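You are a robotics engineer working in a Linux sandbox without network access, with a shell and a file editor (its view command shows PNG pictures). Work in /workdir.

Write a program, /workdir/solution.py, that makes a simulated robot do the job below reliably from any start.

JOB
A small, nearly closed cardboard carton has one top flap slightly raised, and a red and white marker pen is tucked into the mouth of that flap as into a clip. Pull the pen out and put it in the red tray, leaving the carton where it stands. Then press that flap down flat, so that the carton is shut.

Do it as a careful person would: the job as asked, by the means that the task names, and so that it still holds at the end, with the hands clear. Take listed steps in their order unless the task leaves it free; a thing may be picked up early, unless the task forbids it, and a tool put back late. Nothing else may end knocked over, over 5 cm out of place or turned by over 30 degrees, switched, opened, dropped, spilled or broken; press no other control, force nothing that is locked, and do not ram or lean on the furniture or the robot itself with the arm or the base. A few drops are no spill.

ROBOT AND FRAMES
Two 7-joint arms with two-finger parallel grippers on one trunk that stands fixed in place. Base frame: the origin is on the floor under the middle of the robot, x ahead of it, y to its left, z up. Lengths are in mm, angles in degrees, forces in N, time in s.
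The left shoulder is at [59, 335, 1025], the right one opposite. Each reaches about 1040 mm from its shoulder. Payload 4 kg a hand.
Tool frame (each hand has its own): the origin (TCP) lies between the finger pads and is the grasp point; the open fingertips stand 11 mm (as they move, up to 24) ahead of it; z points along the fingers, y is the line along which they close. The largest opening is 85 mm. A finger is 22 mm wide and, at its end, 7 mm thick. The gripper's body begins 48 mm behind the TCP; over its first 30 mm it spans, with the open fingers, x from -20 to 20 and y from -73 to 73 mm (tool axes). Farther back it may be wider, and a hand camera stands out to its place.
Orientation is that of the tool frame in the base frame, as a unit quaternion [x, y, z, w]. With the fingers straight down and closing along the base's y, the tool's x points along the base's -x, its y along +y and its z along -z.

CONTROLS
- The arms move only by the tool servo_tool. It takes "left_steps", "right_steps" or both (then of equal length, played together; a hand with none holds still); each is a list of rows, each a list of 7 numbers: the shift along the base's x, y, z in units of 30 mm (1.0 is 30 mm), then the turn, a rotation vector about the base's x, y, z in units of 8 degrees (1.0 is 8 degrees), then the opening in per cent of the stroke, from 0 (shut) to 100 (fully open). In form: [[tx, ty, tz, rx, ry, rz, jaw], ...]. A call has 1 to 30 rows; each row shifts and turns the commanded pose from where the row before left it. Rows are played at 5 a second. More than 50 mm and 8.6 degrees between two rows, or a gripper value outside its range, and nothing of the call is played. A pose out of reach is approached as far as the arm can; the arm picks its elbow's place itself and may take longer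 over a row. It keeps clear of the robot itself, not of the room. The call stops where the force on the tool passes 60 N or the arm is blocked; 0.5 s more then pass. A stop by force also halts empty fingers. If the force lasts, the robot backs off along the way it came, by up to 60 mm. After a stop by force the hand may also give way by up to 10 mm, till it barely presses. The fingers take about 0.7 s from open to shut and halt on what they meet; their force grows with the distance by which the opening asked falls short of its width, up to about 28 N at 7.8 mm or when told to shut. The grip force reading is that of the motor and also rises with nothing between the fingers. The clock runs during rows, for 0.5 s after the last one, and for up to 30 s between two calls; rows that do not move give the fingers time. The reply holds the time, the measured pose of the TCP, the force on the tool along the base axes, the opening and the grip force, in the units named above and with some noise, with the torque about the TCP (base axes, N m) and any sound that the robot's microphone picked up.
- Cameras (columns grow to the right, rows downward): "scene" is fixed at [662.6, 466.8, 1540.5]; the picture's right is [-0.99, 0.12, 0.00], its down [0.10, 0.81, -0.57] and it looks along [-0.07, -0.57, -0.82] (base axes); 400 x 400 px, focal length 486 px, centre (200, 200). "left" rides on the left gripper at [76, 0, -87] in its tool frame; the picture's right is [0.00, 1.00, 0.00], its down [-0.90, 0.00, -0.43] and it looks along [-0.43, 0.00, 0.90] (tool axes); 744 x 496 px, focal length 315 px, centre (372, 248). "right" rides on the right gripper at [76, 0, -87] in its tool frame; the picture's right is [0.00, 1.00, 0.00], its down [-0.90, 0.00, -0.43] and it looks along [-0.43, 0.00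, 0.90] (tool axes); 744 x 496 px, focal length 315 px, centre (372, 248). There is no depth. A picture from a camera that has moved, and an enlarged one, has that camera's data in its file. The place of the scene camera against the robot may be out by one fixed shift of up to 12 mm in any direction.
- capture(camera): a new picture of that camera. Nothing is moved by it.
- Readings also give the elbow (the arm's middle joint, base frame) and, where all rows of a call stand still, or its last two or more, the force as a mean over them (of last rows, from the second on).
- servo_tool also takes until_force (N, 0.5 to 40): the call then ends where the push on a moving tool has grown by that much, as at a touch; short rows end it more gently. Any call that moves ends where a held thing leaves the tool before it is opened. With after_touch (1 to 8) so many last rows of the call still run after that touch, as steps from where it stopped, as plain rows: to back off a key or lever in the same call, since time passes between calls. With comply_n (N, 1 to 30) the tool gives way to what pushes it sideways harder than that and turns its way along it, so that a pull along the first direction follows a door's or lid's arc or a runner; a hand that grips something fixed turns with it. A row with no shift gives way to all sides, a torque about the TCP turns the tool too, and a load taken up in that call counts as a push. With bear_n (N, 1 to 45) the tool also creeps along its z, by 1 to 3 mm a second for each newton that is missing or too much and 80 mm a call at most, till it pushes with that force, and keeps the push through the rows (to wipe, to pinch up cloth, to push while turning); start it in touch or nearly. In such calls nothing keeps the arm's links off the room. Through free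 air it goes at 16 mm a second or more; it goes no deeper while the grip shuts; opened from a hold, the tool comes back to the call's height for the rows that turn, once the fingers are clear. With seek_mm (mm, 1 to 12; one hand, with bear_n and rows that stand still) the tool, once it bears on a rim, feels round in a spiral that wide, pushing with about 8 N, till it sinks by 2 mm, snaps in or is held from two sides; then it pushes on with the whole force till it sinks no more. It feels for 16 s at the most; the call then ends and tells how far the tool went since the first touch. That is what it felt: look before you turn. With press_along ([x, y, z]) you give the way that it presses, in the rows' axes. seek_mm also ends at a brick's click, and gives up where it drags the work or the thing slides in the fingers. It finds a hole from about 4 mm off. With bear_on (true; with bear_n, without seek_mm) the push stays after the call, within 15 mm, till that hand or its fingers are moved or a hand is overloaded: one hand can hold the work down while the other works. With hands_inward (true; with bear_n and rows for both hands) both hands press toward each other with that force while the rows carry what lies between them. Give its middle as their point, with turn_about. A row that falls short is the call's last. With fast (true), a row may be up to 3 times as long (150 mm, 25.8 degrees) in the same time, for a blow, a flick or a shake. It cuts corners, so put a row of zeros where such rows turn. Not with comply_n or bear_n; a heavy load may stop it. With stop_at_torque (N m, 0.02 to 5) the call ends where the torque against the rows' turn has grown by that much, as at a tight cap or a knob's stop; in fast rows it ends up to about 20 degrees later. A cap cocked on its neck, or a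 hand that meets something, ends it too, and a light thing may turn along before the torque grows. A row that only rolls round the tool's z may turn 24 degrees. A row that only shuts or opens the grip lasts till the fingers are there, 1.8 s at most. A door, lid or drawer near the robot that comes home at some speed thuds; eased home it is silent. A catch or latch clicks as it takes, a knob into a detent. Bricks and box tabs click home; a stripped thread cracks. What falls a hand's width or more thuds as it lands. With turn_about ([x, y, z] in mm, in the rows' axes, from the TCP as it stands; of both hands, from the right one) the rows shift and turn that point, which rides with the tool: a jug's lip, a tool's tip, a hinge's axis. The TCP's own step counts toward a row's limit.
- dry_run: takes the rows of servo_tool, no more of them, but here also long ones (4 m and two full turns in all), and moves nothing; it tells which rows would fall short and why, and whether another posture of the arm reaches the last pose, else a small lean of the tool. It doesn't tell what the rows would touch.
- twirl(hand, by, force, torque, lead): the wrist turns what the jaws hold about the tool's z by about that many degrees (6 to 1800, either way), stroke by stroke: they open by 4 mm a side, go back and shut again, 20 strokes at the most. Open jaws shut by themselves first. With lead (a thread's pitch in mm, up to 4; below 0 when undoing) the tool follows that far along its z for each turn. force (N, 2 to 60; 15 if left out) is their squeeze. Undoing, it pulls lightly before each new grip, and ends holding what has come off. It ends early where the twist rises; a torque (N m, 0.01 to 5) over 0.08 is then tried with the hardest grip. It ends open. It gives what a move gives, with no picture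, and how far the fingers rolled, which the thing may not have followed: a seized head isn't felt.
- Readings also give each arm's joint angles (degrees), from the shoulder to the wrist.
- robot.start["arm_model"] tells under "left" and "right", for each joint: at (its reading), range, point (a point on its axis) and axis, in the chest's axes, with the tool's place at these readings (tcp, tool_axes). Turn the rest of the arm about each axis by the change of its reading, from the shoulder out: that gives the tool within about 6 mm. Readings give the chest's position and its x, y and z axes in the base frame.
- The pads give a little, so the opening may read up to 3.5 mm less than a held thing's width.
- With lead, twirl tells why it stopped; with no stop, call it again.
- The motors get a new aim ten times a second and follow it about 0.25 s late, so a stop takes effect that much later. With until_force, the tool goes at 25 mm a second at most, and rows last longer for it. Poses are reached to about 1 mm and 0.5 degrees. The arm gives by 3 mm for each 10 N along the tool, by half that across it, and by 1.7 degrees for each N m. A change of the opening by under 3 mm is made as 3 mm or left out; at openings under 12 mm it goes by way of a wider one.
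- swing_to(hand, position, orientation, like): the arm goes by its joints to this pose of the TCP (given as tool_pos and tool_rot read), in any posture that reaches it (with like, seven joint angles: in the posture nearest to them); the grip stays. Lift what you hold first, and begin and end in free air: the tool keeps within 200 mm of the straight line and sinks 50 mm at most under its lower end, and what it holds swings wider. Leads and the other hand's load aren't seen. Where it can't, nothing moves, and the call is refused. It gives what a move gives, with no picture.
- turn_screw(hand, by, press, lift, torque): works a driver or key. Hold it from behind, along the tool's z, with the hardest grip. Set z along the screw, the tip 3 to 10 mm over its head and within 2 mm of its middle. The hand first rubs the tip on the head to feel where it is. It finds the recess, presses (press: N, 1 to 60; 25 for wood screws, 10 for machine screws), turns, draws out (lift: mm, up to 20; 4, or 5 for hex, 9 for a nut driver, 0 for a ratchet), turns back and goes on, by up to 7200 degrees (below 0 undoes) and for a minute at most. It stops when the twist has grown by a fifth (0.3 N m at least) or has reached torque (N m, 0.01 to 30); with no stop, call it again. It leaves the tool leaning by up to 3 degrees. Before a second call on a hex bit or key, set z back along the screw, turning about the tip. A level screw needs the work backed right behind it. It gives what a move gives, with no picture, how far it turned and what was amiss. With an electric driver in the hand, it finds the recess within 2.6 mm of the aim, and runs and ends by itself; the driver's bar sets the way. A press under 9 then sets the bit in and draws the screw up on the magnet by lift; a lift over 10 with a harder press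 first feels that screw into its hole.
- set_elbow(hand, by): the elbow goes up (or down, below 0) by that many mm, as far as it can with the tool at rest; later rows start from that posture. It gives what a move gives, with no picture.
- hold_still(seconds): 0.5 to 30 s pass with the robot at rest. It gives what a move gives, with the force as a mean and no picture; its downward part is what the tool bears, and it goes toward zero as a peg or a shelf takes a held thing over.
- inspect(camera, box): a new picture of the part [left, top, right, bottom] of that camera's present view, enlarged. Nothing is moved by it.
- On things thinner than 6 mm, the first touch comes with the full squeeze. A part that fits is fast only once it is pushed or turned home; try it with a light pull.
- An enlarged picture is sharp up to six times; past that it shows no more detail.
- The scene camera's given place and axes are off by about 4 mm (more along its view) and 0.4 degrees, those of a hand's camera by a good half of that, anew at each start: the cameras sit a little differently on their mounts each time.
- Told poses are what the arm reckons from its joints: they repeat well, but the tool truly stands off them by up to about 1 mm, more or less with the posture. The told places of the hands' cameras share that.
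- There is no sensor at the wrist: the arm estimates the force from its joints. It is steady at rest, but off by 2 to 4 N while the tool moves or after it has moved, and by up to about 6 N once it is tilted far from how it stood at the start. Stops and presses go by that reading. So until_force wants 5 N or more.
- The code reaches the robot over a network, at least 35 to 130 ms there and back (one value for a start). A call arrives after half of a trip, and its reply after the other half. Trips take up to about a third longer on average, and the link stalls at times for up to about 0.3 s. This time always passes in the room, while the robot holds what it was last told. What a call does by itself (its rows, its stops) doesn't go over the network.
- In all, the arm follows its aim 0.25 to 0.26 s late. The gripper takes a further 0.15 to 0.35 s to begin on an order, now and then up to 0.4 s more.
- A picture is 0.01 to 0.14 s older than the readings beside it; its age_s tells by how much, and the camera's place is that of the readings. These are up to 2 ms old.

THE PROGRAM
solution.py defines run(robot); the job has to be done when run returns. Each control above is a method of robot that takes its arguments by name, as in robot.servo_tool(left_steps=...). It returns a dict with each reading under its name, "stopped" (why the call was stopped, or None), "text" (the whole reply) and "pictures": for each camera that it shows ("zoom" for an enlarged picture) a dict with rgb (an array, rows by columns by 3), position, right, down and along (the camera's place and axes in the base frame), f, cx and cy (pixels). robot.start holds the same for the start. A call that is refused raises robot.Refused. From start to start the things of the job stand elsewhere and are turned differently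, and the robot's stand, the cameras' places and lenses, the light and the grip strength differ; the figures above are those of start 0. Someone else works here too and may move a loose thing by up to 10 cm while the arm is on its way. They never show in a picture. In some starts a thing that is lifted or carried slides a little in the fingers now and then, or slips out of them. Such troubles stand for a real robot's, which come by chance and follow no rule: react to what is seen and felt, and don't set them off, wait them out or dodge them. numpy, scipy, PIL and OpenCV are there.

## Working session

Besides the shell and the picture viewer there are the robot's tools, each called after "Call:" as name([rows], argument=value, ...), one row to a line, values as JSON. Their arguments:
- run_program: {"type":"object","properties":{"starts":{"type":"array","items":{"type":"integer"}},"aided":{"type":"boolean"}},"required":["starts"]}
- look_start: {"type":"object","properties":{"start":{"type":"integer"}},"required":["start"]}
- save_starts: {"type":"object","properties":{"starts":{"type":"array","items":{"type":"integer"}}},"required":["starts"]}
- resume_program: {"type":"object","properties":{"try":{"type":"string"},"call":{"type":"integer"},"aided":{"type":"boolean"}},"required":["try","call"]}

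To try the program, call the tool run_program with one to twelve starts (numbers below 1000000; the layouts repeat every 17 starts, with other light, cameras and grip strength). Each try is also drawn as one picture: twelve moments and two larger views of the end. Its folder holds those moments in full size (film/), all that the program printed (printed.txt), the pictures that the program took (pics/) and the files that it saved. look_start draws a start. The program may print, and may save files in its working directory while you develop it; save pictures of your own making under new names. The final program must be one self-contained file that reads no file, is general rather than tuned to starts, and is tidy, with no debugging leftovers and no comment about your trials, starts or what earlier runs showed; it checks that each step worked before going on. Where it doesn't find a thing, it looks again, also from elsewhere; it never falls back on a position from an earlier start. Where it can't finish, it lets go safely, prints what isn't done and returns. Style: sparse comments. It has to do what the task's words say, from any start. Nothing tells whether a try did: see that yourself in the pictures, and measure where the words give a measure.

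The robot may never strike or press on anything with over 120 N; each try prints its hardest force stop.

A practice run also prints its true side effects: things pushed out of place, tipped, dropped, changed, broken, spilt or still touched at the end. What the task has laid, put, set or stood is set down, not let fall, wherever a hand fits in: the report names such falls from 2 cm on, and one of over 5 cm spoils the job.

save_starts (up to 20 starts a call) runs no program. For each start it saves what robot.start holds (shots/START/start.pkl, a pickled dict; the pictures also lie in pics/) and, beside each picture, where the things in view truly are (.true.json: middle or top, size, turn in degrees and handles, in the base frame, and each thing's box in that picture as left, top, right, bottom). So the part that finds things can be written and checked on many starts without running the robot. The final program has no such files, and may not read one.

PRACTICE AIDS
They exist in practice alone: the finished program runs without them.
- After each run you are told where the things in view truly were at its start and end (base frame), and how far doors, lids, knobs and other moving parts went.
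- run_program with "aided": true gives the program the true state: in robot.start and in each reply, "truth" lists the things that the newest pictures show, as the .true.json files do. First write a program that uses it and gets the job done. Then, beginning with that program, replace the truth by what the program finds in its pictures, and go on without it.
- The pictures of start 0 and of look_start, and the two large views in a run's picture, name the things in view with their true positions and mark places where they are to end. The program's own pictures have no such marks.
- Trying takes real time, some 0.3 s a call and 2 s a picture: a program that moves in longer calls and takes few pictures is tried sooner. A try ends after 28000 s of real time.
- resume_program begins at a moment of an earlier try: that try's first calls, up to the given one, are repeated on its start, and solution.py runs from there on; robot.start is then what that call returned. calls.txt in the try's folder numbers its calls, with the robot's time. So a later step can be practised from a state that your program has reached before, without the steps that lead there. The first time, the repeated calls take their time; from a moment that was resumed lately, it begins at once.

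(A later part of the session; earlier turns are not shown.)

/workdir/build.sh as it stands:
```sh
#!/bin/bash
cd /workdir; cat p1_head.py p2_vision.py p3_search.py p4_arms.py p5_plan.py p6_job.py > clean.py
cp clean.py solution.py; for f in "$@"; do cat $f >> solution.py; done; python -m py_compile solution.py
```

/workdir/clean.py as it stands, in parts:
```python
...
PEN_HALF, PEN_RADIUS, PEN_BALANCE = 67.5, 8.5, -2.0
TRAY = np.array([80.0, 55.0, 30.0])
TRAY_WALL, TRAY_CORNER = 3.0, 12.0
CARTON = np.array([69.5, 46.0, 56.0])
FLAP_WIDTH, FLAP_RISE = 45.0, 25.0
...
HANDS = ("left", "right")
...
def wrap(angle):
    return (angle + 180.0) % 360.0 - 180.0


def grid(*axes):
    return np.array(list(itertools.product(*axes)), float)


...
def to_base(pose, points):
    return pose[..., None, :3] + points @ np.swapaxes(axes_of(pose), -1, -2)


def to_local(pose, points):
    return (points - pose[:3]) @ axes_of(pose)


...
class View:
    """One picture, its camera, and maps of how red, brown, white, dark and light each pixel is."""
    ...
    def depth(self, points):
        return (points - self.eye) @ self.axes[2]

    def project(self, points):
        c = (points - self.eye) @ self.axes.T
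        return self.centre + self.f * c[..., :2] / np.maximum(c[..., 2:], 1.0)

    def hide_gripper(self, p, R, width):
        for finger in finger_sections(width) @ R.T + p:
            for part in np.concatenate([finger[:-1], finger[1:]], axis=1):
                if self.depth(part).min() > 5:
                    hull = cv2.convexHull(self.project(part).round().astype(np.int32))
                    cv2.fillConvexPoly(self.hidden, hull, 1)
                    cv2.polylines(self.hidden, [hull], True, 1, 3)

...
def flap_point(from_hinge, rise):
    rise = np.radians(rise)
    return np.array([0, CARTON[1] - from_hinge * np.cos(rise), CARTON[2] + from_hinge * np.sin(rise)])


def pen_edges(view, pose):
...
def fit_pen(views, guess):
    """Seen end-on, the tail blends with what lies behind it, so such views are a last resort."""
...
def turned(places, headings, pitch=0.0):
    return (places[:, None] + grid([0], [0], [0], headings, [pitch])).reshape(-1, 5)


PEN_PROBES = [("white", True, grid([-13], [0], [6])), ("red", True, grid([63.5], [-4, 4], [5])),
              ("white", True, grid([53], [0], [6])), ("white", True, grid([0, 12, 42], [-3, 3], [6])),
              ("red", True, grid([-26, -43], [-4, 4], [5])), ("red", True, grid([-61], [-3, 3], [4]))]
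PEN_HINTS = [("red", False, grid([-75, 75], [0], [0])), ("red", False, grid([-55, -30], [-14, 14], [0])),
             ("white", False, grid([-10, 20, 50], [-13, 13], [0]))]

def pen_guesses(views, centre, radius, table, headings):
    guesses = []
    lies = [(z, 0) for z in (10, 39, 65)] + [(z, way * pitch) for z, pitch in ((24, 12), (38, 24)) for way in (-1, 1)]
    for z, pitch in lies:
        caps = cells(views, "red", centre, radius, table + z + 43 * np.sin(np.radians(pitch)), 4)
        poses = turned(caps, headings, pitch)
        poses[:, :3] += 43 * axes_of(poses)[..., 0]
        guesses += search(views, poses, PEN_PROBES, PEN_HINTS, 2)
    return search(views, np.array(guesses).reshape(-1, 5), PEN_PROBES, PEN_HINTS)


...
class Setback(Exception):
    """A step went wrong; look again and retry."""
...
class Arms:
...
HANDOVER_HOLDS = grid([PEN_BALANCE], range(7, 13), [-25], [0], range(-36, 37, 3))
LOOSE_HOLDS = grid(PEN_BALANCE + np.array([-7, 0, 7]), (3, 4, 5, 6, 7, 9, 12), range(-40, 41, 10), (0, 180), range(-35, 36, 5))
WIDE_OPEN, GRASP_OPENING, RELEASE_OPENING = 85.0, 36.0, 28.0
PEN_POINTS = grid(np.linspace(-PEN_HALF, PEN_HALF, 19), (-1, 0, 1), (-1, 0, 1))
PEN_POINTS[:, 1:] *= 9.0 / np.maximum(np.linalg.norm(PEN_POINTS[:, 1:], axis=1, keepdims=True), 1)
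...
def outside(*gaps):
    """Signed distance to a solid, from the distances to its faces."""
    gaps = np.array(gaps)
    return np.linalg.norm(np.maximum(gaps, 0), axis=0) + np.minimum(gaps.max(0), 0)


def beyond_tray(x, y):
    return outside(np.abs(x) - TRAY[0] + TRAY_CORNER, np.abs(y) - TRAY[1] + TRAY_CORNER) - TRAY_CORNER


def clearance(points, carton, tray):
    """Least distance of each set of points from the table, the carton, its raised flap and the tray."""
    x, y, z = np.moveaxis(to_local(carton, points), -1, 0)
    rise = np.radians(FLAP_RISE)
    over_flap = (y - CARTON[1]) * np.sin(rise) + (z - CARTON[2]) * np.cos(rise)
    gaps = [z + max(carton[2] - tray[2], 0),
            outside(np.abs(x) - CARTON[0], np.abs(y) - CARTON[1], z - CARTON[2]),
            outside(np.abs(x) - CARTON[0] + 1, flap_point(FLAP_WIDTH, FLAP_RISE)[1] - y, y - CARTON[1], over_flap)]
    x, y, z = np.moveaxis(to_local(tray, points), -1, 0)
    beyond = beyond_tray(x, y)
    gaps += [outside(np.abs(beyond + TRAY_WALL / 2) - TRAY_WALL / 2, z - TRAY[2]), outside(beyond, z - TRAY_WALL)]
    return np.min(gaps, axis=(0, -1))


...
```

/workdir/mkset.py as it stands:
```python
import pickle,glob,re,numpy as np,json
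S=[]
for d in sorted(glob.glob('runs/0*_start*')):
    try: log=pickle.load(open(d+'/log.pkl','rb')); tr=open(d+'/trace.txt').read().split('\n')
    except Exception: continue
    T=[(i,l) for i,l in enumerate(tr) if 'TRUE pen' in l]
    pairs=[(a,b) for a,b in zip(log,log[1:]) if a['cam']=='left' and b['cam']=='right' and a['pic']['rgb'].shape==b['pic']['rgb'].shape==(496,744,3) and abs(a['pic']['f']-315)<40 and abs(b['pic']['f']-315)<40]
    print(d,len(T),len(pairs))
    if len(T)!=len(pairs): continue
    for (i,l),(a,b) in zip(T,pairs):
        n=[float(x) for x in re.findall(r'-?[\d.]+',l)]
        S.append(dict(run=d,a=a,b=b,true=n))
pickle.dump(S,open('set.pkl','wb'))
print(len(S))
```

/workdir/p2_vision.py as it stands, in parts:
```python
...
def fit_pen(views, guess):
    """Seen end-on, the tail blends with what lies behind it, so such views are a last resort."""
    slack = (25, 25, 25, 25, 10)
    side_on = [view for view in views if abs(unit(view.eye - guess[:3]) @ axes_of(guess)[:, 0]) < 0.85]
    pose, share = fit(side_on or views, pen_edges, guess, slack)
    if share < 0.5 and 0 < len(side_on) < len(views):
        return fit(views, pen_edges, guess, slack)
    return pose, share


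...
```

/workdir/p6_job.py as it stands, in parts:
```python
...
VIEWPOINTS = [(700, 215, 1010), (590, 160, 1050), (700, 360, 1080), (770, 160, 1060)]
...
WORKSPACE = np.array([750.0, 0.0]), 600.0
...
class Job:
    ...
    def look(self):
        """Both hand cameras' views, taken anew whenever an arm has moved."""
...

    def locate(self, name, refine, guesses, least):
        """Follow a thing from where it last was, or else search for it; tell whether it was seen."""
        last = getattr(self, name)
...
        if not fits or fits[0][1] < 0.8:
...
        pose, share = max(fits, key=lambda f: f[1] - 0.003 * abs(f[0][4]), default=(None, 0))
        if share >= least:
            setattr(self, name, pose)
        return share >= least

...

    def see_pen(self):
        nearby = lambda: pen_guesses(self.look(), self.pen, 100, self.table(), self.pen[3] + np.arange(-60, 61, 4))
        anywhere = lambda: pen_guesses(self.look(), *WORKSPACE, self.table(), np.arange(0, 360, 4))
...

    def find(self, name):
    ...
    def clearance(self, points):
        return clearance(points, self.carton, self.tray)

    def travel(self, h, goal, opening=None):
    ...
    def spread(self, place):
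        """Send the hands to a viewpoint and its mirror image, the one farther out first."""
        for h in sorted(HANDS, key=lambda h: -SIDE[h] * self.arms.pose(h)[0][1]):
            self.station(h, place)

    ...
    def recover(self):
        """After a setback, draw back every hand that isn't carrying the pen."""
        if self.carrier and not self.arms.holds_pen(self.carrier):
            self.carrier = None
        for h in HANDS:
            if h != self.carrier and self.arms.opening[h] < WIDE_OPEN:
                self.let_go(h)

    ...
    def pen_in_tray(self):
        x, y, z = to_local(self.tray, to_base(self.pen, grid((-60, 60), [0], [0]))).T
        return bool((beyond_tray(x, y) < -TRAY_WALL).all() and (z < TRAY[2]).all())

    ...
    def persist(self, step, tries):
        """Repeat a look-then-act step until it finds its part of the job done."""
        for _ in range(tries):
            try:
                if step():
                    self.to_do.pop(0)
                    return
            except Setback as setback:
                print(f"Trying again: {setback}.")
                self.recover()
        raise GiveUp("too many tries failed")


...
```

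```bash
cd /workdir && cut -c1-230 runs/012_start48/trace.txt | grep -v "fit tray\|fit carton" | head -150
```

```text
   8.7 right n=14 to [ 700. -215. 1010.    0.  -30.    0.] err [-0.4 -0.2  1.3  0.1  0.1  0.2] F [-1.2, -1.5, 0.6] w 85.2 
  16.7 left n=13 to [ 700.  215. 1010.    0.  -30.    0.] err [ 1.1  1.4  1.5 -0.2 -0.1 -0. ] F [1.0, 0.3, -1.3] w 85.2 
      TRUE pen [763.0, -93.0, 845.0] -90.0 0 [836.0, 854.0]
    see tray True [720.9 333.  777.8 170.7  -0. ] 0.16s
      fit pen_edges [764.4 -92.2 844.1  89.8  -0.3] 0.97
      fit pen_edges [627.9 291.9 842.3 170.    1.5] 0.2
      fit pen_edges [615.6 302.7 813.6 170.3 -24.6] 0.18
      fit pen_edges [611.9 307.8 787.  166.2   1.3] 0.21
    see pen True [764.4 -92.2 844.1  89.8  -0.3] 0.73s
    see carton True [770.1 -70.2 781.5  90.    0. ] 0.07s
    see tray True [720.9 333.  777.8 170.7  -0. ] 0.01s
      fit pen_edges [764.4 -92.2 844.1  89.8  -0.3] 0.97
    see pen True [764.4 -92.2 844.1  89.8  -0.3] 0.02s
    pen_in_tray False 0.00s
    see carton True [770.2 -70.7 780.5 270.   -0. ] 0.02s
    best_hold [-68.  12.  32.   0.  -4.] 0.01s
    best_hold [ -2.  12. -25.   0.  -6.] 0.00s
  23.8 right n=9 to [ 759.5 -201.3  908.4   32.4   -3.7  -89. ] err [ 1.2  0.3 -0.2 -0.4  0.  -0.2] F [-1.1, -0.8, 0.3] w 36.4 
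  30.2 left n=14 to [734.6 -36.3 922.3 -42.7  -5.8 -90.6] err [ 0.2  0.1  0.8  0.3 -0.2  0.2] F [0.8, 1.0, -1.9] w 35.6 
      TRUE pen [763.0, -93.0, 845.0] -90.0 0 [836.0, 854.0]
    see carton True [769.9 -70.4 781.1 269.9  -0. ] 0.06s
      fit pen_edges [764.2 -92.2 845.6  89.6  -0. ] 1.0
    best_hold [-67.  12.  32.   0.  -4.] 0.01s
  31.7 right n=2 to [ 761.7 -176.1  872.6   32.    -3.8  -89.3] err [-0.1 -0.  -0.6  0.6  0.2  0.1] F [-0.1, -1.4, 0.5] w 36.4 
  33.1 right n=1 to [ 762.9 -165.5  855.7   32.    -3.8  -89.3] err [ 0.1  0.2 -0.3  0.1  0.1  0.1] F [-0.4, -1.0, 1.0] w 36.4 
  34.5 ('right', 0) w 20.0 F [0.4, 0.9, -1.9] [-0.1, -0.9, 1.2] 
    grasp [-67.  12.  32.   0.  -4.] 0.03s
  36.1 right n=1 to [ 740.2 -165.5  856.7   32.    -3.8  -89.3] err [ 0.2 -0.   0.6 -0.   0.   0.1] F [0.3, -1.7, 0.0] w 20.0 
  37.3 right n=3 to [ 740.2 -152.9  899.3   14.    -3.5  -88.7] err [-0.5 -0.  -0.9 -0.3  0.  -0.1] F [-0.9, -1.0, -1.2] w 20.0 
      TRUE pen [739.0, -86.0, 866.0] -89.0 18 [837.0, 895.0]
      fit pen_edges [740.4 -86.  865.5  90.5  17.1] 1.0
    best_hold [ -2.  12. -25.   0.  -3.] 0.00s
  39.0 left n=2 to [738.8 -66.5 889.7 -42.1  -3.3 -89.7] err [-0.7 -0.1  0.  -0.2  0.   0.2] F [-1.3, 1.1, -0.6] w 35.6 
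  40.4 left n=1 to [739.8 -79.9 874.9 -42.1  -3.3 -89.7] err [-0.   0.2 -0.7 -0.1 -0.   0.2] F [-0.8, 0.7, -1.3] w 35.6 
  41.9 ('left', 0) w 16.8 F [0.0, 0.8, -1.6] [-1.1, -0.8, -0.7] 
    grasp [ -2.  12. -25.   0.  -3.] 0.07s
  43.4 ('right', 28.0) w 27.6 F [-0.4, 1.1, -2.0] [-0.7, -1.0, -0.7] 
  44.6 right n=1 to [ 736.5 -164.4  947.4   14.1   -3.5  -88.8] err [ 0.4 -0.3  0.1 -0.1 -0.1 -0. ] F [0.1, 0.4, -0.9] w 27.6 
    release -1.8 [718.6 334.9 809.1] 0.01s
  48.9 left n=19 to [718.6 334.9 848.1 -15.8 -19.3 -39.3] err [-0.4  1.   0.9  0.2  0.3  0.1] F [1.1, 0.8, -0.6] w 16.8 
      TRUE pen [726.0, 329.0, 804.0] -38.0 11 [783.0, 826.0]
    see tray True [719.7 332.6 780.4 170.6  -0. ] 0.07s
    release -1.0 [717.3 334.6 811.7] 0.01s
follow raised Setback('the left hand stopped short (stopped in row 1 (left hand): the held thing left the tool; the commanded pose is now the measured one)')
  51.1 ('left', 28.0) w 28.0 F [1.1, 0.0, -0.6] [0.2, 0.6, 0.0] 
  52.3 left n=1 to [701.3 348.2 894.8 -15.6 -19.1 -39.4] err [ 0.3 -0.2 -0.1  0.  -0.   0.1] F [0.4, -0.9, -2.6] w 28.0 
  53.1 ('right', 28.0) w 27.6 F [0.5, -0.9, -2.7] [0.0, 0.5, -0.2] 
  54.3 right n=1 to [ 733.3 -177.1  995.7   14.1   -3.5  -88.8] err [-0.4 -0.2 -0.5 -0.2 -0.  -0.2] F [-0.1, 0.2, -0.4] w 27.6 
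      TRUE pen [724.0, 330.0, 792.0] -39.0 0 [783.0, 801.0]
    see tray True [719.9 332.5 780.2 170.7   0. ] 0.06s
      fit pen_edges [740.4 -86.  865.5  90.5  17.1] 0.0
      fit pen_edges [740.4 -86.  865.5  90.5  17.1] 0.0
    see pen False [740.4 -86.  865.5  90.5  17.1] 0.03s
      fit pen_edges [740.4 -86.  865.5  90.5  17.1] 0.0
      fit pen_edges [740.4 -86.  865.5  90.5  17.1] 0.0
      fit pen_edges [694.5 354.7 793.3 321.4  -5.7] 0.75
      fit pen_edges [724.9 330.3 794.1 140.9   0.3] 0.7
      fit pen_edges [643.  369.6 815.1 143.5   6. ] 0.16
      fit pen_edges [751.5 391.1 812.9 155.5 -17.8] 0.25
    see pen True [694.5 354.7 793.3 321.4  -5.7] 1.03s
    pen_in_tray False 0.00s
    see carton True [769.6 -69.8 781.2 270.   -0. ] 0.02s
  62.6 right n=14 to [ 520. -330. 1080.    0.  -30.    0.] err [-0.7 -0.6 -0.4  0.   0.2  0.1] F [1.4, -0.6, -0.6] w 84.8 
  65.0 left n=4 to [693.4 346.5 875.4   6.5   0.3 -37.9] err [ 0.6  0.6  1.8  0.1 -0.   0. ] F [1.7, -1.3, 0.8] w 36.0 
      TRUE pen [724.0, 330.0, 792.0] -39.0 0 [783.0, 801.0]
      fit pen_edges [692.6 355.4 790.8 321.4   1.7] 0.73
    best_hold [ -2.   4. -10. 180.   0.] 0.01s
  66.8 left n=2 to [697.4 351.6 829.9   7.3   9.2 -38.6] err [-1.1  0.2 -1.6 -0.1 -0.   0.1] F [-1.2, -0.7, -0.9] w 36.0 
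  68.2 left n=1 to [694.2 354.1 810.3   7.3   9.2 -38.6] err [ 0.3 -0.3  0.1 -0.1 -0.   0.1] F [-0.3, -0.4, -0.6] w 36.0 
  69.4 ('left', 0) w 16.8 F [-0.3, -0.2, 0.1] [1.1, -0.5, 0.1] 
    grasp [ -2.   4. -10. 180.   0.] 0.12s
    release 3.5 [720.  330.2 813.7] 0.01s
follow raised Setback('the left hand stopped short (stopped in row 6 (left hand): the held thing left the tool; the commanded pose is now the measured one)')
  72.3 ('left', 28.0) w 28.0 F [-1.2, 0.2, -1.2] [0.8, -0.6, 0.1] 
  73.6 left n=1 to [723.8 321.3 906.5   9.8   4.8 -38.8] err [-0.6  0.2 -1.2  0.   0.   0. ] F [-0.7, -0.1, -0.8] w 28.0 
      TRUE pen [717.0, 336.0, 792.0] -40.0 0 [783.0, 801.0]
    see tray True [720.7 332.7 780.  171.   -0. ] 0.08s
      fit pen_edges [693.1 357.  800.3 319.9  -4.8] 0.8
    see pen True [693.1 357.  800.3 319.9  -4.8] 0.03s
    pen_in_tray False 0.00s
    see carton True [770.8 -71.2 780.7 270.1  -0. ] 0.03s
  75.4 right n=3 to [ 520. -330. 1080.    0.  -30.    0.] err [ 0.   0.3 -0.1  0.   0.2  0.1] F [0.7, -0.6, 0.2] w 84.8 
  77.3 left n=5 to [687.7 352.8 877.    0.8  -6.9 -39.9] err [ 0.1  0.4  0.9  0.2  0.1 -0.1] F [0.3, -0.3, -1.8] w 36.0 
      TRUE pen [717.0, 336.0, 792.0] -40.0 0 [783.0, 801.0]
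      fit pen_edges [691.4 357.6 802.8 319.8 -12.8] 0.71
    best_hold [  5.  12.   0. 180.  10.] 0.01s
  79.0 left n=2 to [686.3 354.7 834.5  -0.4 -16.2 -39. ] err [ 0.4 -0.4 -0.2 -0.2  0.  -0. ] F [0.7, 0.1, -0.4] w 36.0 
  80.4 left n=1 to [691.8 354.6 815.3  -0.4 -16.2 -39. ] err [-0.4  0.1 -0.  -0.2  0.  -0. ] F [0.4, -0.2, 0.6] w 36.0 
  81.9 ('left', 0) w 16.8 F [0.5, -0.2, 0.6] [0.8, -0.6, -0.1] 
    grasp [  5.  12.   0. 180.  10.] 0.12s
    release 1.4 [724.6 329.6 808.8] 0.01s
follow raised Setback('the left hand stopped short (stopped in row 4 (left hand): the held thing left the tool; the commanded pose is now the measured one)')
  84.8 ('left', 28.0) w 28.0 F [0.6, 0.1, -1.3] [1.1, -1.0, -0.1] 
  86.0 left n=1 to [701.4 342.4 917.2  -0.   -7.9 -39. ] err [-0.1  0.1  0.2  0.   0.  -0. ] F [-0.6, -0.8, -2.4] w 28.0 
      TRUE pen [716.0, 346.0, 792.0] -39.0 18 [781.0, 804.0]
    see tray True [719.9 332.5 780.2 170.8  -0. ] 0.06s
      fit pen_edges [689.6 366.2 805.3 320.7  -9.5] 0.73
      fit pen_edges [689.8 365.9 805.9 320.7  -9.9] 0.73
      fit pen_edges [689.6 366.2 805.2 320.7  -9.4] 0.73
      fit pen_edges [689.8 365.9 805.9 320.7 -10. ] 0.73
      fit pen_edges [734.7 258.4 844.9 260.4  -0.5] 0.09
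    see pen True [689.6 366.2 805.2 320.7  -9.4] 0.38s
    pen_in_tray False 0.00s
    see carton True [770.7 -70.9 780.8 270.1  -0. ] 0.02s
  88.0 right n=3 to [ 520. -330. 1080.    0.  -30.    0.] err [-0.3  0.   0.   0.   0.2  0.1] F [1.1, -1.1, -0.3] w 84.8 
  90.5 left n=5 to [670.4 331.1 875.5  24.  -17.2 -34.1] err [ 0.1  0.8  0.3 -0.1 -0.   0.2] F [0.3, -0.6, -1.0] w 36.0 
      TRUE pen [716.0, 346.0, 792.0] -39.0 18 [781.0, 804.0]
      fit pen_edges [690.8 351.8 817.8 306.5 -17.6] 0.43
grasp raised Setback('the pen is not where it was')
  91.6 ('left', 36.0) w 36.0 F [1.2, -0.2, -1.1] [1.0, -1.1, -0.3] 
  92.8 left n=1 to [656.  311.4 919.   23.8 -17.1 -34.1] err [ 0.1 -0.5  0.  -0.  -0.1  0.1] F [1.3, -0.7, -0.8] w 36.0 
      TRUE pen [716.0, 346.0, 792.0] -39.0 18 [781.0, 804.0]
    see tray True [720.3 333.  778.9 170.8  -0. ] 0.06s
      fit pen_edges [685.4 374.7 787.9 328.4  13.4] 0.73
      fit pen_edges [685.4 374.8 787.9 328.3  13.3] 0.73
      fit pen_edges [685.4 374.7 788.  328.6  13.9] 0.73
      fit pen_edges [804.5 303.4 818.6 288.4   0.4] 0.24
      fit pen_edges [676.8 249.5 845.1 266.9  -1. ] 0.1
    see pen True [685.4 374.8 787.9 328.3  13.3] 0.44s
    pen_in_tray False 0.00s
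    see carton True [770.9 -70.8 780.5 270.   -0. ] 0.02s
  94.5 ('left', 36.0) w 36.0 F [1.2, -0.6, -0.8] [1.0, -1.4, -0.1] 
  95.7 left n=1 to [641.8 291.1 962.   24.  -17.1 -34. ] err [-0.7  0.1  0.5 -0.  -0.  -0.1] F [1.8, -0.2, -1.3] w 36.0 
      TRUE pen [716.0, 346.0, 792.0] -39.0 18 [781.0, 804.0]
    see tray True [720.2 333.  779.2 170.9   0. ] 0.08s
      fit pen_edges [685.5 373.7 789.5 327.5  12. ] 0.75
      fit pen_edges [685.6 373.8 789.4 326.2   9.8] 0.75
      fit pen_edges [685.7 373.8 789.3 325.6   8.8] 0.75
      fit pen_edges [805.5 272.9 814.  354.4 -23.6] 0.08
      fit pen_edges [709.4 271.3 845.2 350.5  -1.1] 0.12
    see pen True [685.7 373.8 789.3 325.6   8.8] 0.48s
    pen_in_tray False 0.00s
    see carton True [770.6 -71.  780.9 270.   -0. ] 0.03s
  97.6 ('left', 36.0) w 36.0 F [1.5, -0.5, -1.2] [0.9, -1.4, -0.3] 
  98.9 left n=1 to [ 626.7  271.  1006.1   24.   -17.1  -34. ] err [ 0.7 -0.1  0.3 -0.1 -0.1 -0. ] F [-0.8, -1.2, -0.5] w 36.0 
      TRUE pen [716.0, 346.0, 792.0] -39.0 18 [781.0, 804.0]
    see tray True [720.2 333.1 779.2 170.9   0. ] 0.08s
      fit pen_edges [685.2 372.7 791.2 326.7   9.6] 0.75
      fit pen_edges [685.2 372.7 791.3 326.1   8.9] 0.75
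      fit pen_edges [806.3 261.9 813.2 340.8 -25.4] 0.2
      fit pen_edges [817.2 269.6 774.7 346.3  -1.1] 0.2
      fit pen_edges [820.8 295.9 769.8 382.7  17.1] 0.33
    see pen True [685.2 372.7 791.3 326.1   8.9] 0.47s
    pen_in_tray False 0.00s
    see carton True [770.8 -70.9 780.8 270.1  -0. ] 0.03s
 100.7 ('left', 36.0) w 36.0 F [-0.7, -1.1, -0.2] [0.8, -1.3, 0.2] 
 101.9 left n=1 to [ 613.2  251.4 1049.5   23.8  -17.1  -34. ] err [-0.5 -0.2 -0.2 -0.  -0.  -0.1] F [1.4, 0.3, -1.4] w 36.0 
      TRUE pen [716.0, 346.0, 792.0] -39.0 18 [781.0, 804.0]
    see tray True [719.7 333.1 779.4 170.9   0. ] 0.08s
      fit pen_edges [684.7 372.8 791.1 326.1   8.5] 0.75
```

View /workdir/runs/012_start48/film.png

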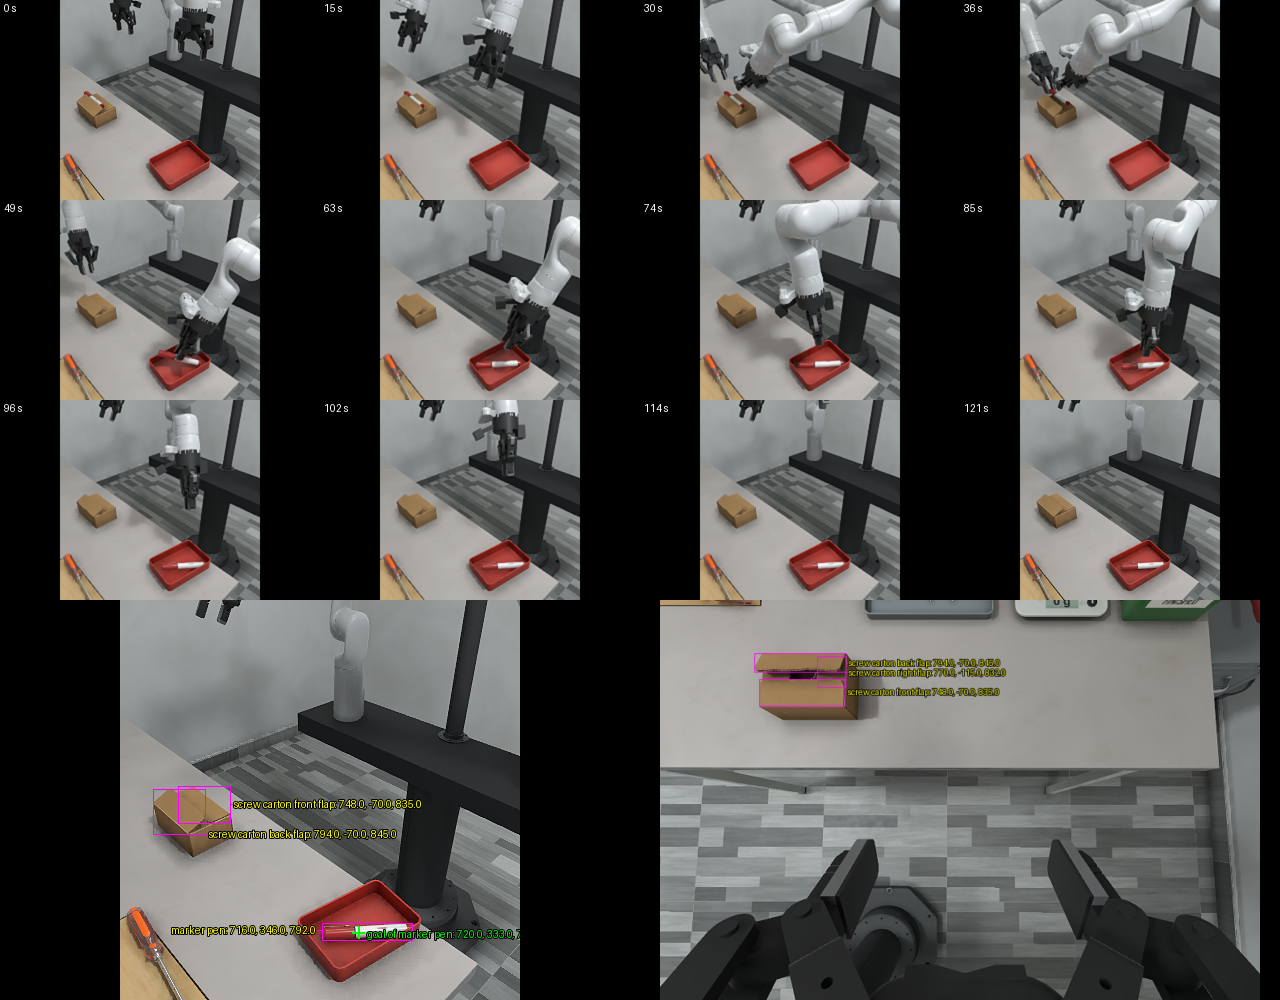

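```bash
cd /workdir && python - <<'E'
def sub(f,a,b):
    s=open(f).read(); assert a in s,(f,a); open(f,'w').write(s.replace(a,b))
sub('p5_plan.py','''LOOSE_HOLDS = grid(PEN_BALANCE + np.array([-7, 0, 7]), (3, 4, 5, 6, 7, 9, 12), range(-40, 41, 10), (0, 180), range(-35, 36, 5))
''','''LOOSE_HOLDS = grid(PEN_BALANCE + np.arange(-14, 15, 7), (3, 4, 5, 6, 7, 9, 12), range(-40, 41, 10), (0, 180),
                   range(-35, 36, 5))
''')
sub('p5_plan.py','''def clearance(points, carton, tray):
    """Least distance of each set of points from the table, the carton, its raised flap and the tray."""
    x, y, z = np.moveaxis(to_local(carton, points), -1, 0)
    rise = np.radians(FLAP_RISE)
    over_flap = (y - CARTON[1]) * np.sin(rise) + (z - CARTON[2]) * np.cos(rise)
    gaps = [z + max(carton[2] - tray[2], 0),
            outside(np.abs(x) - CARTON[0], np.abs(y) - CARTON[1], z - CARTON[2]),
            outside(np.abs(x) - CARTON[0] + 1, flap_point(FLAP_WIDTH, FLAP_RISE)[1] - y, y - CARTON[1], over_flap)]
    x, y, z = np.moveaxis(to_local(tray, points), -1, 0)
    beyond = beyond_tray(x, y)
    gaps += [outside(np.abs(beyond + TRAY_WALL / 2) - TRAY_WALL / 2, z - TRAY[2]), outside(beyond, z - TRAY_WALL)]
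    return np.min(gaps, axis=(0, -1))
''','''def tray_clearance(points, tray):
    x, y, z = np.moveaxis(to_local(tray, points), -1, 0)
    beyond = beyond_tray(x, y)
    wall = outside(np.abs(beyond + TRAY_WALL / 2) - TRAY_WALL / 2, z - TRAY[2])
    return np.minimum(wall, outside(beyond, z - TRAY_WALL)).min(-1)


def carton_clearance(points, carton):
    x, y, z = np.moveaxis(to_local(carton, points), -1, 0)
    rise = np.radians(FLAP_RISE)
    over_flap = (y - CARTON[1]) * np.sin(rise) + (z - CARTON[2]) * np.cos(rise)
    flap = outside(np.abs(x) - CARTON[0] + 1, flap_point(FLAP_WIDTH, FLAP_RISE)[1] - y, y - CARTON[1], over_flap)
    return np.minimum(flap, outside(np.abs(x) - CARTON[0], np.abs(y) - CARTON[1], z - CARTON[2])).min(-1)
''')
sub('p5_plan.py','''PEN_POINTS = grid(''','''PEN_AXIS = grid(np.linspace(-64, 64, 65), [0], [0])
PEN_POINTS = grid(''')
sub('p6_job.py','''        return clearance(points, self.carton, self.tray)
''','''        """Least distance of each set of points from the table, the carton and the tray."""
        table = points[..., 2].min(-1) - min(self.carton[2], self.tray[2])
        return np.min([table, carton_clearance(points, self.carton), tray_clearance(points, self.tray)], axis=0)
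''')
sub('p6_job.py','''    def locate(self, name, refine, guesses, least):
        """Follow a thing from where it last was, or else search for it; tell whether it was seen."""
        last = getattr(self, name)
        fits = [] if last is None else [refine(self.look(), last)]
        if not fits or fits[0][1] < 0.8:
            fits += [refine(self.look(), guess) for guess in guesses()]
        pose, share = max(fits, key=lambda f: f[1] - 0.003 * abs(f[0][4]), default=(None, 0))
''','''    def locate(self, name, refine, guesses, least, doubt=lambda pose: 0):
        """Follow a thing from where it last was, or else search for it; tell whether it was seen."""
        merit = lambda found: found[1] - doubt(found[0])
        last = getattr(self, name)
        fits = [] if last is None else [refine(self.look(), last)]
        if not fits or merit(fits[0]) < 0.8:
            fits += [refine(self.look(), guess) for guess in guesses()]
        pose, share = max(fits, key=merit, default=(None, 0))
''')
sub('p6_job.py','''    def see_pen(self):
        nearby = lambda: pen_guesses(self.look(), self.pen, 100, self.table(), self.pen[3] + np.arange(-60, 61, 4))
        anywhere = lambda: pen_guesses(self.look(), *WORKSPACE, self.table(), np.arange(0, 360, 4))
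        return (self.pen is not None and self.locate("pen", fit_pen, nearby, 0.55)
                or self.locate("pen", fit_pen, anywhere, 0.5))
''','''    def pen_doubt(self, pen):
        """The cap doesn't show against the tray; of the two ways round, one runs through the tray's wall."""
        sunk = np.clip(5 - tray_clearance(to_base(pen, PEN_AXIS), self.tray), 0, 6)
        return 0.04 * sunk + 0.003 * abs(pen[4])

    def see_pen(self):
        guesses = lambda: pen_guesses(self.look(), *WORKSPACE, self.table())
        return self.locate("pen", fit_pen, guesses, 0.5, self.pen_doubt)
''')
sub('p3_search.py','def pen_guesses(views, centre, radius, table, headings):','def pen_guesses(views, centre, radius, table):')
sub('p3_search.py','turned(caps, headings, pitch)','turned(caps, range(0, 360, 4), pitch)')
sub('p3_search.py','PEN_PROBES, PEN_HINTS, 2)','PEN_PROBES, PEN_HINTS, 3)')
sub('p3_search.py','reshape(-1, 5), PEN_PROBES, PEN_HINTS)','reshape(-1, 5), PEN_PROBES, PEN_HINTS, 10)')
sub('p6_job.py','''        for _ in range(tries):
            try:
                if step():
                    self.to_do.pop(0)
                    return
            except Setback as setback:
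                print(f"Trying again: {setback}.")
                self.recover()
''','''        viewpoints, unsure = itertools.cycle(VIEWPOINTS), False
        for _ in range(tries):
            try:
                if unsure and not self.carrier:
                    self.spread(next(viewpoints))
                unsure = False
                if step():
                    self.to_do.pop(0)
                    return
            except Setback as setback:
                print(f"Trying again: {setback}.")
                self.recover()
                unsure = True
''')
E
./build.sh dev.py; python mkset.py >/dev/null; cat > t_loc.py <<'E'
import pickle,sys,time,numpy as np
exec(open('clean.py').read())
np.set_printoptions(precision=1,suppress=True,linewidth=200)
S=pickle.load(open('set.pkl','rb'))
def V(e):
    h=e['cam']; v=View(e['pic'],e['pose'][h][1]@np.median(e['shift'] or [np.zeros(3)],axis=0))
    for x in HANDS: v.hide_gripper(*e['pose'][x],e['w'][x])
    return v
def one(s):
    a,b=s['a'],s['b']; x,y,z,yaw,tilt,lo,hi=s['true']
    if a['tray'] is None or a['w']['left']<25 or b['w']['right']<25: return
    pitch=np.degrees(np.arcsin((hi-lo-18)/135)) if hi-lo>26 else 0
    t=np.array([x,y,z,yaw+180,pitch]); vs=[V(a),V(b)]
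    J=Job.__new__(Job); J.look=lambda:vs; J.tray=a['tray']; J.carton=a['carton']; J.pen=t.copy(); tin=J.pen_in_tray(); J.pen=None
    t0=time.process_time(); ok=J.see_pen(); dt=time.process_time()-t0
    if not ok: return f"{s['run'][5:]} {a['time']} unseen w={a['w']['left']} true {t}"
    d=J.pen-t; d[3]=wrap(d[3]); d[4]=abs(J.pen[4])-pitch
    if np.abs(d).max()>5 or tin!=J.pen_in_tray(): return f"{s['run'][5:]} {a['time']} w={a['w']['left']} true {t} err {d} in {tin} {J.pen_in_tray()} {dt:.1f}s"
    return 'ok'
from multiprocessing import Pool
cv2.setNumThreads(1)
R=[r for r in Pool(4).map(one,[s for s in S if len(sys.argv)<2 or sys.argv[1] in s['run']]) if r]
print(R.count('ok'),'ok'); print('\n'.join(r for r in R if r!='ok'))
E
OMP_NUM_THREADS=1 python t_loc.py
```

```text
100 ok
011_start7 65.5 w=85.0 true [791. 196. 792. 153.   0.] err [-5.5  3.9  9.5 -0.3  1.1] in True True 1.0s
011_start7 82.6 w=85.0 true [791. 196. 792. 153.   0.] err [-4.2  3.7  7.7 -0.3  0.8] in True True 0.9s
011_start9 98.3 w=85.2 true [829. 285. 792. 308.   0.] err [   6.8  -27.3   18.  -177.1    6.2] in True False 1.1s
011_start9 113.9 w=85.2 true [829. 285. 792. 308.   0.] err [ 1.1 -1.5 -5.7 -0.7  1.1] in True True 1.1s
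012_start30 60.3 w=84.8 true [789. 228. 792. 104.   0.] err [-25.5   7.8  44.6 -22.5  39.4] in True False 1.0s
012_start30 75.6 w=84.8 true [789. 228. 792. 104.   0.] err [-25.8   8.   45.1 -22.7  39.6] in True False 1.0s
012_start33 57.1 w=85.2 true [755. 327. 792.  94.   0.] err [-1.8  0.7  6.4 -2.2  6.1] in True True 1.0s
012_start48 73.6 w=28.0 true [717. 336. 792. 140.   0.] err [ 3.5 -1.6  5.2 -0.2  1.9] in True True 1.1s
012_start48 86.0 w=28.0 true [716. 346. 792. 141.   0.] err [ 3.  -3.4 15.4 -0.2  7.5] in True False 1.1s
012_start48 90.5 w=36.0 true [716. 346. 792. 141.   0.] err [  1.4  10.1 -15.7   7.1  14.4] in True True 1.2s
012_start48 92.8 w=36.0 true [716. 346. 792. 141.   0.] err [ -30.6   28.8   -4.1 -172.6   13.4] in True False 1.1s
012_start48 95.7 w=36.0 true [716. 346. 792. 141.   0.] err [ -30.3   27.8   -2.7 -175.3    8.9] in True False 1.0s
012_start48 98.9 w=36.0 true [716. 346. 792. 141.   0.] err [ -30.8   26.7   -0.7 -174.9    8.8] in True False 1.0s
012_start48 111.0 w=36.0 true [716. 346. 792. 141.   0.] err [-14.1 -21.8  49.4  20.4  32.8] in True False 0.9s
012_start48 113.9 w=36.0 true [716. 346. 792. 141.   0.] err [ -9.1 -11.5  28.   15.4  26. ] in True False 0.8s
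```

```bash
cd /workdir && cat > t_one.py <<'E'
import pickle,sys,time,numpy as np
exec(open('clean.py').read())
np.set_printoptions(precision=1,suppress=True,linewidth=200)
S=pickle.load(open('set.pkl','rb'))
def V(e):
    h=e['cam']; v=View(e['pic'],e['pose'][h][1]@np.median(e['shift'] or [np.zeros(3)],axis=0))
    for x in HANDS: v.hide_gripper(*e['pose'][x],e['w'][x])
    return v
rows=[]
for arg in sys.argv[1:]:
    r,tm=arg.split(':'); s=[s for s in S if s['run'].endswith(r) and abs(s['a']['time']-float(tm))<.06][0]
    a,b=s['a'],s['b']; x,y,z,yaw,tilt,lo,hi=s['true']
    pitch=np.degrees(np.arcsin((hi-lo-18)/135)) if hi-lo>26 else 0
    t=np.array([x,y,z,yaw+180,pitch]); vs=[V(a),V(b)]
    J=Job.__new__(Job); J.look=lambda:vs; J.tray=a['tray']; J.carton=a['carton']; J.pen=None
    print(arg,'true',t,'from true',*fit_pen(vs,t))
    for g in pen_guesses(vs,*WORKSPACE,J.table())[:6]:
        p,q=fit_pen(vs,g); print('  ',g,'->',p,round(q,2),round(J.pen_doubt(p),2))
    J.see_pen(); ims=[]
    for e,v in zip((a,b),vs):
        im=np.array(e['pic']['rgb'],np.uint8).copy(); im[v.hidden>0]=im[v.hidden>0]//2+np.array([0,0,60],np.uint8)
        c=v.project(t[:3]); k=min(500/(230*v.f/max(v.depth(t[:3]),50)),4)
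        im=cv2.warpAffine(im,np.array([[k,0,250-k*c[0]],[0,k,200-k*c[1]]]),(500,400))
        for q in v.project(to_base(J.pen,pen_edges(v,J.pen)[0])): cv2.circle(im,tuple((np.clip((q-c)*k,-999,999)+[250,200]).astype(int)),2,(255,255,0),-1)
        ims.append(im)
    rows.append(np.hstack(ims))
cv2.imwrite('m.png',np.vstack(rows)[:,:,::-1])
E
python t_one.py 012_start48:92.8 012_start48:111.0 012_start30:60.3
```

```text
012_start48:92.8 true [716. 346. 792. 141.   0.] from true [718.1 354.5 779.  148.1 -12.7] 0.6964285714285714
   [684.3 346.8 818.2 312.  -24. ] -> [685.3 374.6 788.1 328.9  14.3] 0.73 0.28
   [711.7 341.2 804.2 136.   12. ] -> [718.1 354.6 778.8 148.3 -13. ] 0.7 0.28
   [717.1 347.6 790.2 140.    0. ] -> [718.1 354.5 779.  148.1 -12.8] 0.7 0.28
   [691.9 358.9 804.2 308.  -12. ] -> [685.4 374.8 787.9 328.4  13.4] 0.73 0.28
   [713.1 327.6 819.2 140.    0. ] -> [718.1 354.5 779.1 148.  -12.6] 0.7 0.28
   [716.  336.7 804.2 144.  -12. ] -> [718.1 354.9 778.4 148.7 -13.9] 0.7 0.28
012_start48:111.0 true [716. 346. 792. 141.   0.] from true [716.3 348.8 789.3 148.1 -12.6] 0.7142857142857143
   [706.1 336.  818.  156.  -24. ] -> [711.1 340.9 806.7 154.7 -23.3] 0.71 0.31
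   [710.3 342.3 804.  148.  -12. ] -> [715.7 348.  791.1 149.  -14. ] 0.71 0.28
   [707.2 333.3 819.  144.    0. ] -> [712.9 343.8 800.4 152.8 -20.4] 0.71 0.3
   [705.5 318.8 845.  148.    0. ] -> [701.9 324.2 841.4 161.4 -32.8] 0.71 0.1
   [713.1 347.6 790.  140.    0. ] -> [716.4 349.  788.9 147.9 -12.1] 0.71 0.28
   [701.2 316.  845.  132.    0. ] -> [701.7 324.  841.9 161.5 -32.9] 0.71 0.1
012_start30:60.3 true [789. 228. 792. 104.   0.] from true [793.6 226.  784.7 100.8   6.1] 0.7142857142857143
   [771.4 231.3 817.9  88.   24. ] -> [763.5 235.8 836.6  81.5  39.4] 0.71 0.12
   [755.6 237.7 844.9 104.    0. ] -> [762.6 236.2 838.   81.1  39.9] 0.71 0.12
   [772.7 236.9 818.9 108.    0. ] -> [763.4 235.9 836.7  81.5  39.5] 0.71 0.12
   [768.7 259.6 817.9 292.   24. ] -> [796.2 247.9 770.4 296.5  21.8] 0.62 0.31
   [782.7 225.4 803.9 100.   12. ] -> [763.6 235.8 836.3  81.6  39.4] 0.7 0.12
   [787.6 229.7 789.9 104.    0. ] -> [793.6 226.  784.6 100.7   6.2] 0.71 0.26
```

View /workdir/m.png

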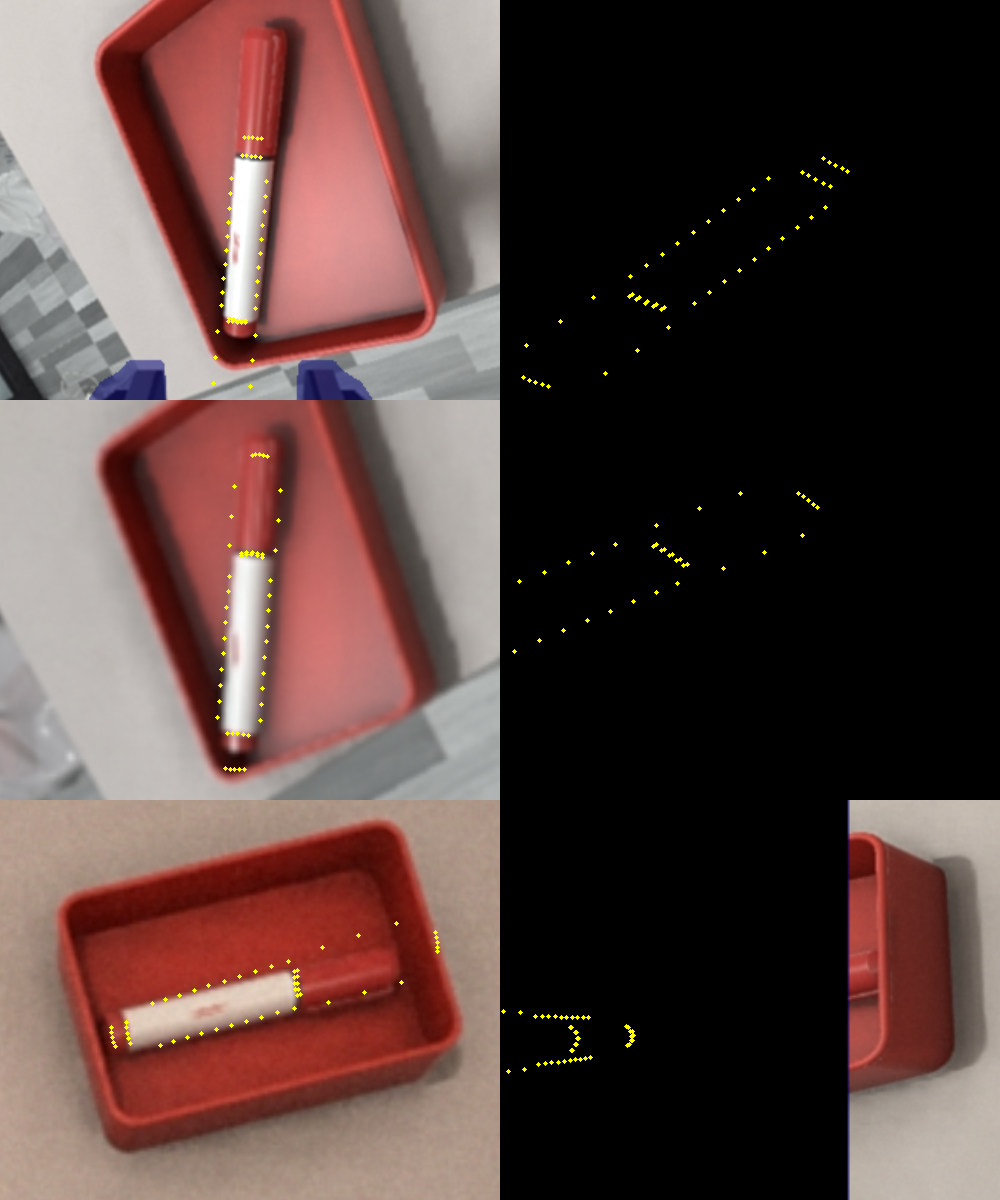

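```bash
cd /workdir && python - <<'E'
def sub(f,a,b):
    s=open(f).read(); assert a in s,(f,a); open(f,'w').write(s.replace(a,b))
sub('p2_vision.py','''    """Seen end-on, the tail blends with what lies behind it, so such views are a last resort."""
    slack = (25, 25, 25, 25, 10)
''','''    # One view barely tells pitch from height, so a pen that seems level is kept level.
    level = abs(guess[4]) < 5
    guess, slack = guess * [1, 1, 1, 1, not level], (25, 25, 25, 25, 0.01 if level else 10)
    # Seen end-on, the tail blends with what lies behind it, so such views are a last resort.
''')
E
./build.sh dev.py; sed -i 's/np.abs(d).max()>5/np.abs(d).max()>3.5/' t_loc.py; OMP_NUM_THREADS=1 python t_loc.py
```

```text
100 ok
010_start4 62.2 w=85.3 true [856. 103. 792. 157.   0.] err [-5.   3.1  3.6  0.2  0. ] in True True 1.2s
010_start4 77.7 w=85.3 true [856. 103. 792. 157.   0.] err [-5.5  3.4  4.6 -0.   0. ] in True True 1.2s
011_start5 100.7 w=85.0 true [732.   55.  793.  158.    3.8] err [-0.   0.4 -1.  -0.  -3.8] in True True 1.0s
011_start5 109.8 w=85.0 true [732.   55.  793.  158.    3.8] err [ 0.3  0.2 -3.5  0.3 -3.8] in True True 0.9s
011_start5 125.8 w=85.0 true [732.   55.  793.  158.    3.8] err [-0.   0.8 -2.6  0.1 -3.8] in True True 1.0s
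012_start19 61.6 w=85.1 true [796. 178. 792. 139.   0.] err [ 0.7  1.5 -3.9  0.   0. ] in True True 1.1s
012_start19 77.0 w=85.1 true [796. 178. 792. 139.   0.] err [ 0.4  1.6 -3.8  0.1  0. ] in True True 1.1s
012_start25 63.6 w=84.7 true [730. 183. 792. 126.   0.] err [-0.   3.5  1.2  0.3  0. ] in True True 1.0s
012_start29 66.1 w=85.0 true [763. 172. 792.  97.   0.] err [-0.6  0.6  3.5 -0.2  0. ] in True True 0.9s
012_start29 82.2 w=85.0 true [763. 172. 792.  97.   0.] err [-0.9  0.7  3.9 -0.2  0. ] in True True 0.9s
012_start33 66.2 w=85.2 true [755. 327. 792.  94.   0.] err [-1.8  1.7  3.9 -0.4  0. ] in True True 0.9s
012_start33 82.0 w=85.2 true [755. 327. 792.  94.   0.] err [-1.9  1.6  4.2 -0.4  0. ] in True True 0.9s
012_start48 108.0 w=36.0 true [716. 346. 792. 141.   0.] err [-0.3 -1.5  4.7  0.5  0. ] in True True 0.8s
012_start48 111.0 w=36.0 true [716. 346. 792. 141.   0.] err [-0.6 -2.2  5.4  0.   0. ] in True True 0.8s
012_start48 113.9 w=36.0 true [716. 346. 792. 141.   0.] err [-1.1 -2.4  5.7 -0.   0. ] in True True 0.8s
```

```bash
cd /workdir && cat > fault2.py <<'E'

# practice only: the pen is let fall in mid-carry
_run2 = run
def run(robot):
    tr = [t for t in robot.start['truth'] if t['name'] == 'red reject tray'][0]
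    x, y = (tr.get('top') or tr['centre'])[:2]
    faults = list(FAULTS.get((round(x), round(y)), []))
    print('FAULT', faults)
    state = dict(job=None)
    _deliver, _play = Job.deliver, Arms.play
    def deliver(J):
        state['job'] = J if faults else None
        try: return _deliver(J)
        finally: state['job'] = None
    def play(A, h, rows, **guard):
        J = state['job']
        if J is None: return _play(A, h, rows, **guard)
        state['job'] = None
        kind, dy = faults.pop(0)
        at = A.pose(h)[0][1] + 30 * np.cumsum(np.array(rows)[:, 1])
        k = int(np.abs(at - ((J.carton if kind == 'c' else J.tray)[1] + dy)).argmin())
        steps = [[*map(float, r), 0.0 if i <= k else 30.0] for i, r in enumerate([*rows, np.zeros(6), np.zeros(6)][:k + 3])]
        A.now = A.robot.servo_tool(**{h + '_steps': steps})
        A.opening[h] = 25.5
        raise Setback('injected drop')
    Job.deliver, Arms.play = deliver, play
    _run2(robot)
E
cat > f2.py <<'E'
FAULTS = {(795,145):[('c',20)], (796,179):[('t',-75)], (725,213):[('c',65)], (733,184):[('t',-50)], (820,106):[('c',110)], (768,173):[('t',-100)],
 (794,229):[('t',-60)], (761,324):[('t',-95)]}
E
./build.sh dev.py fault2.py f2.py
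```

```text
(no output)
```

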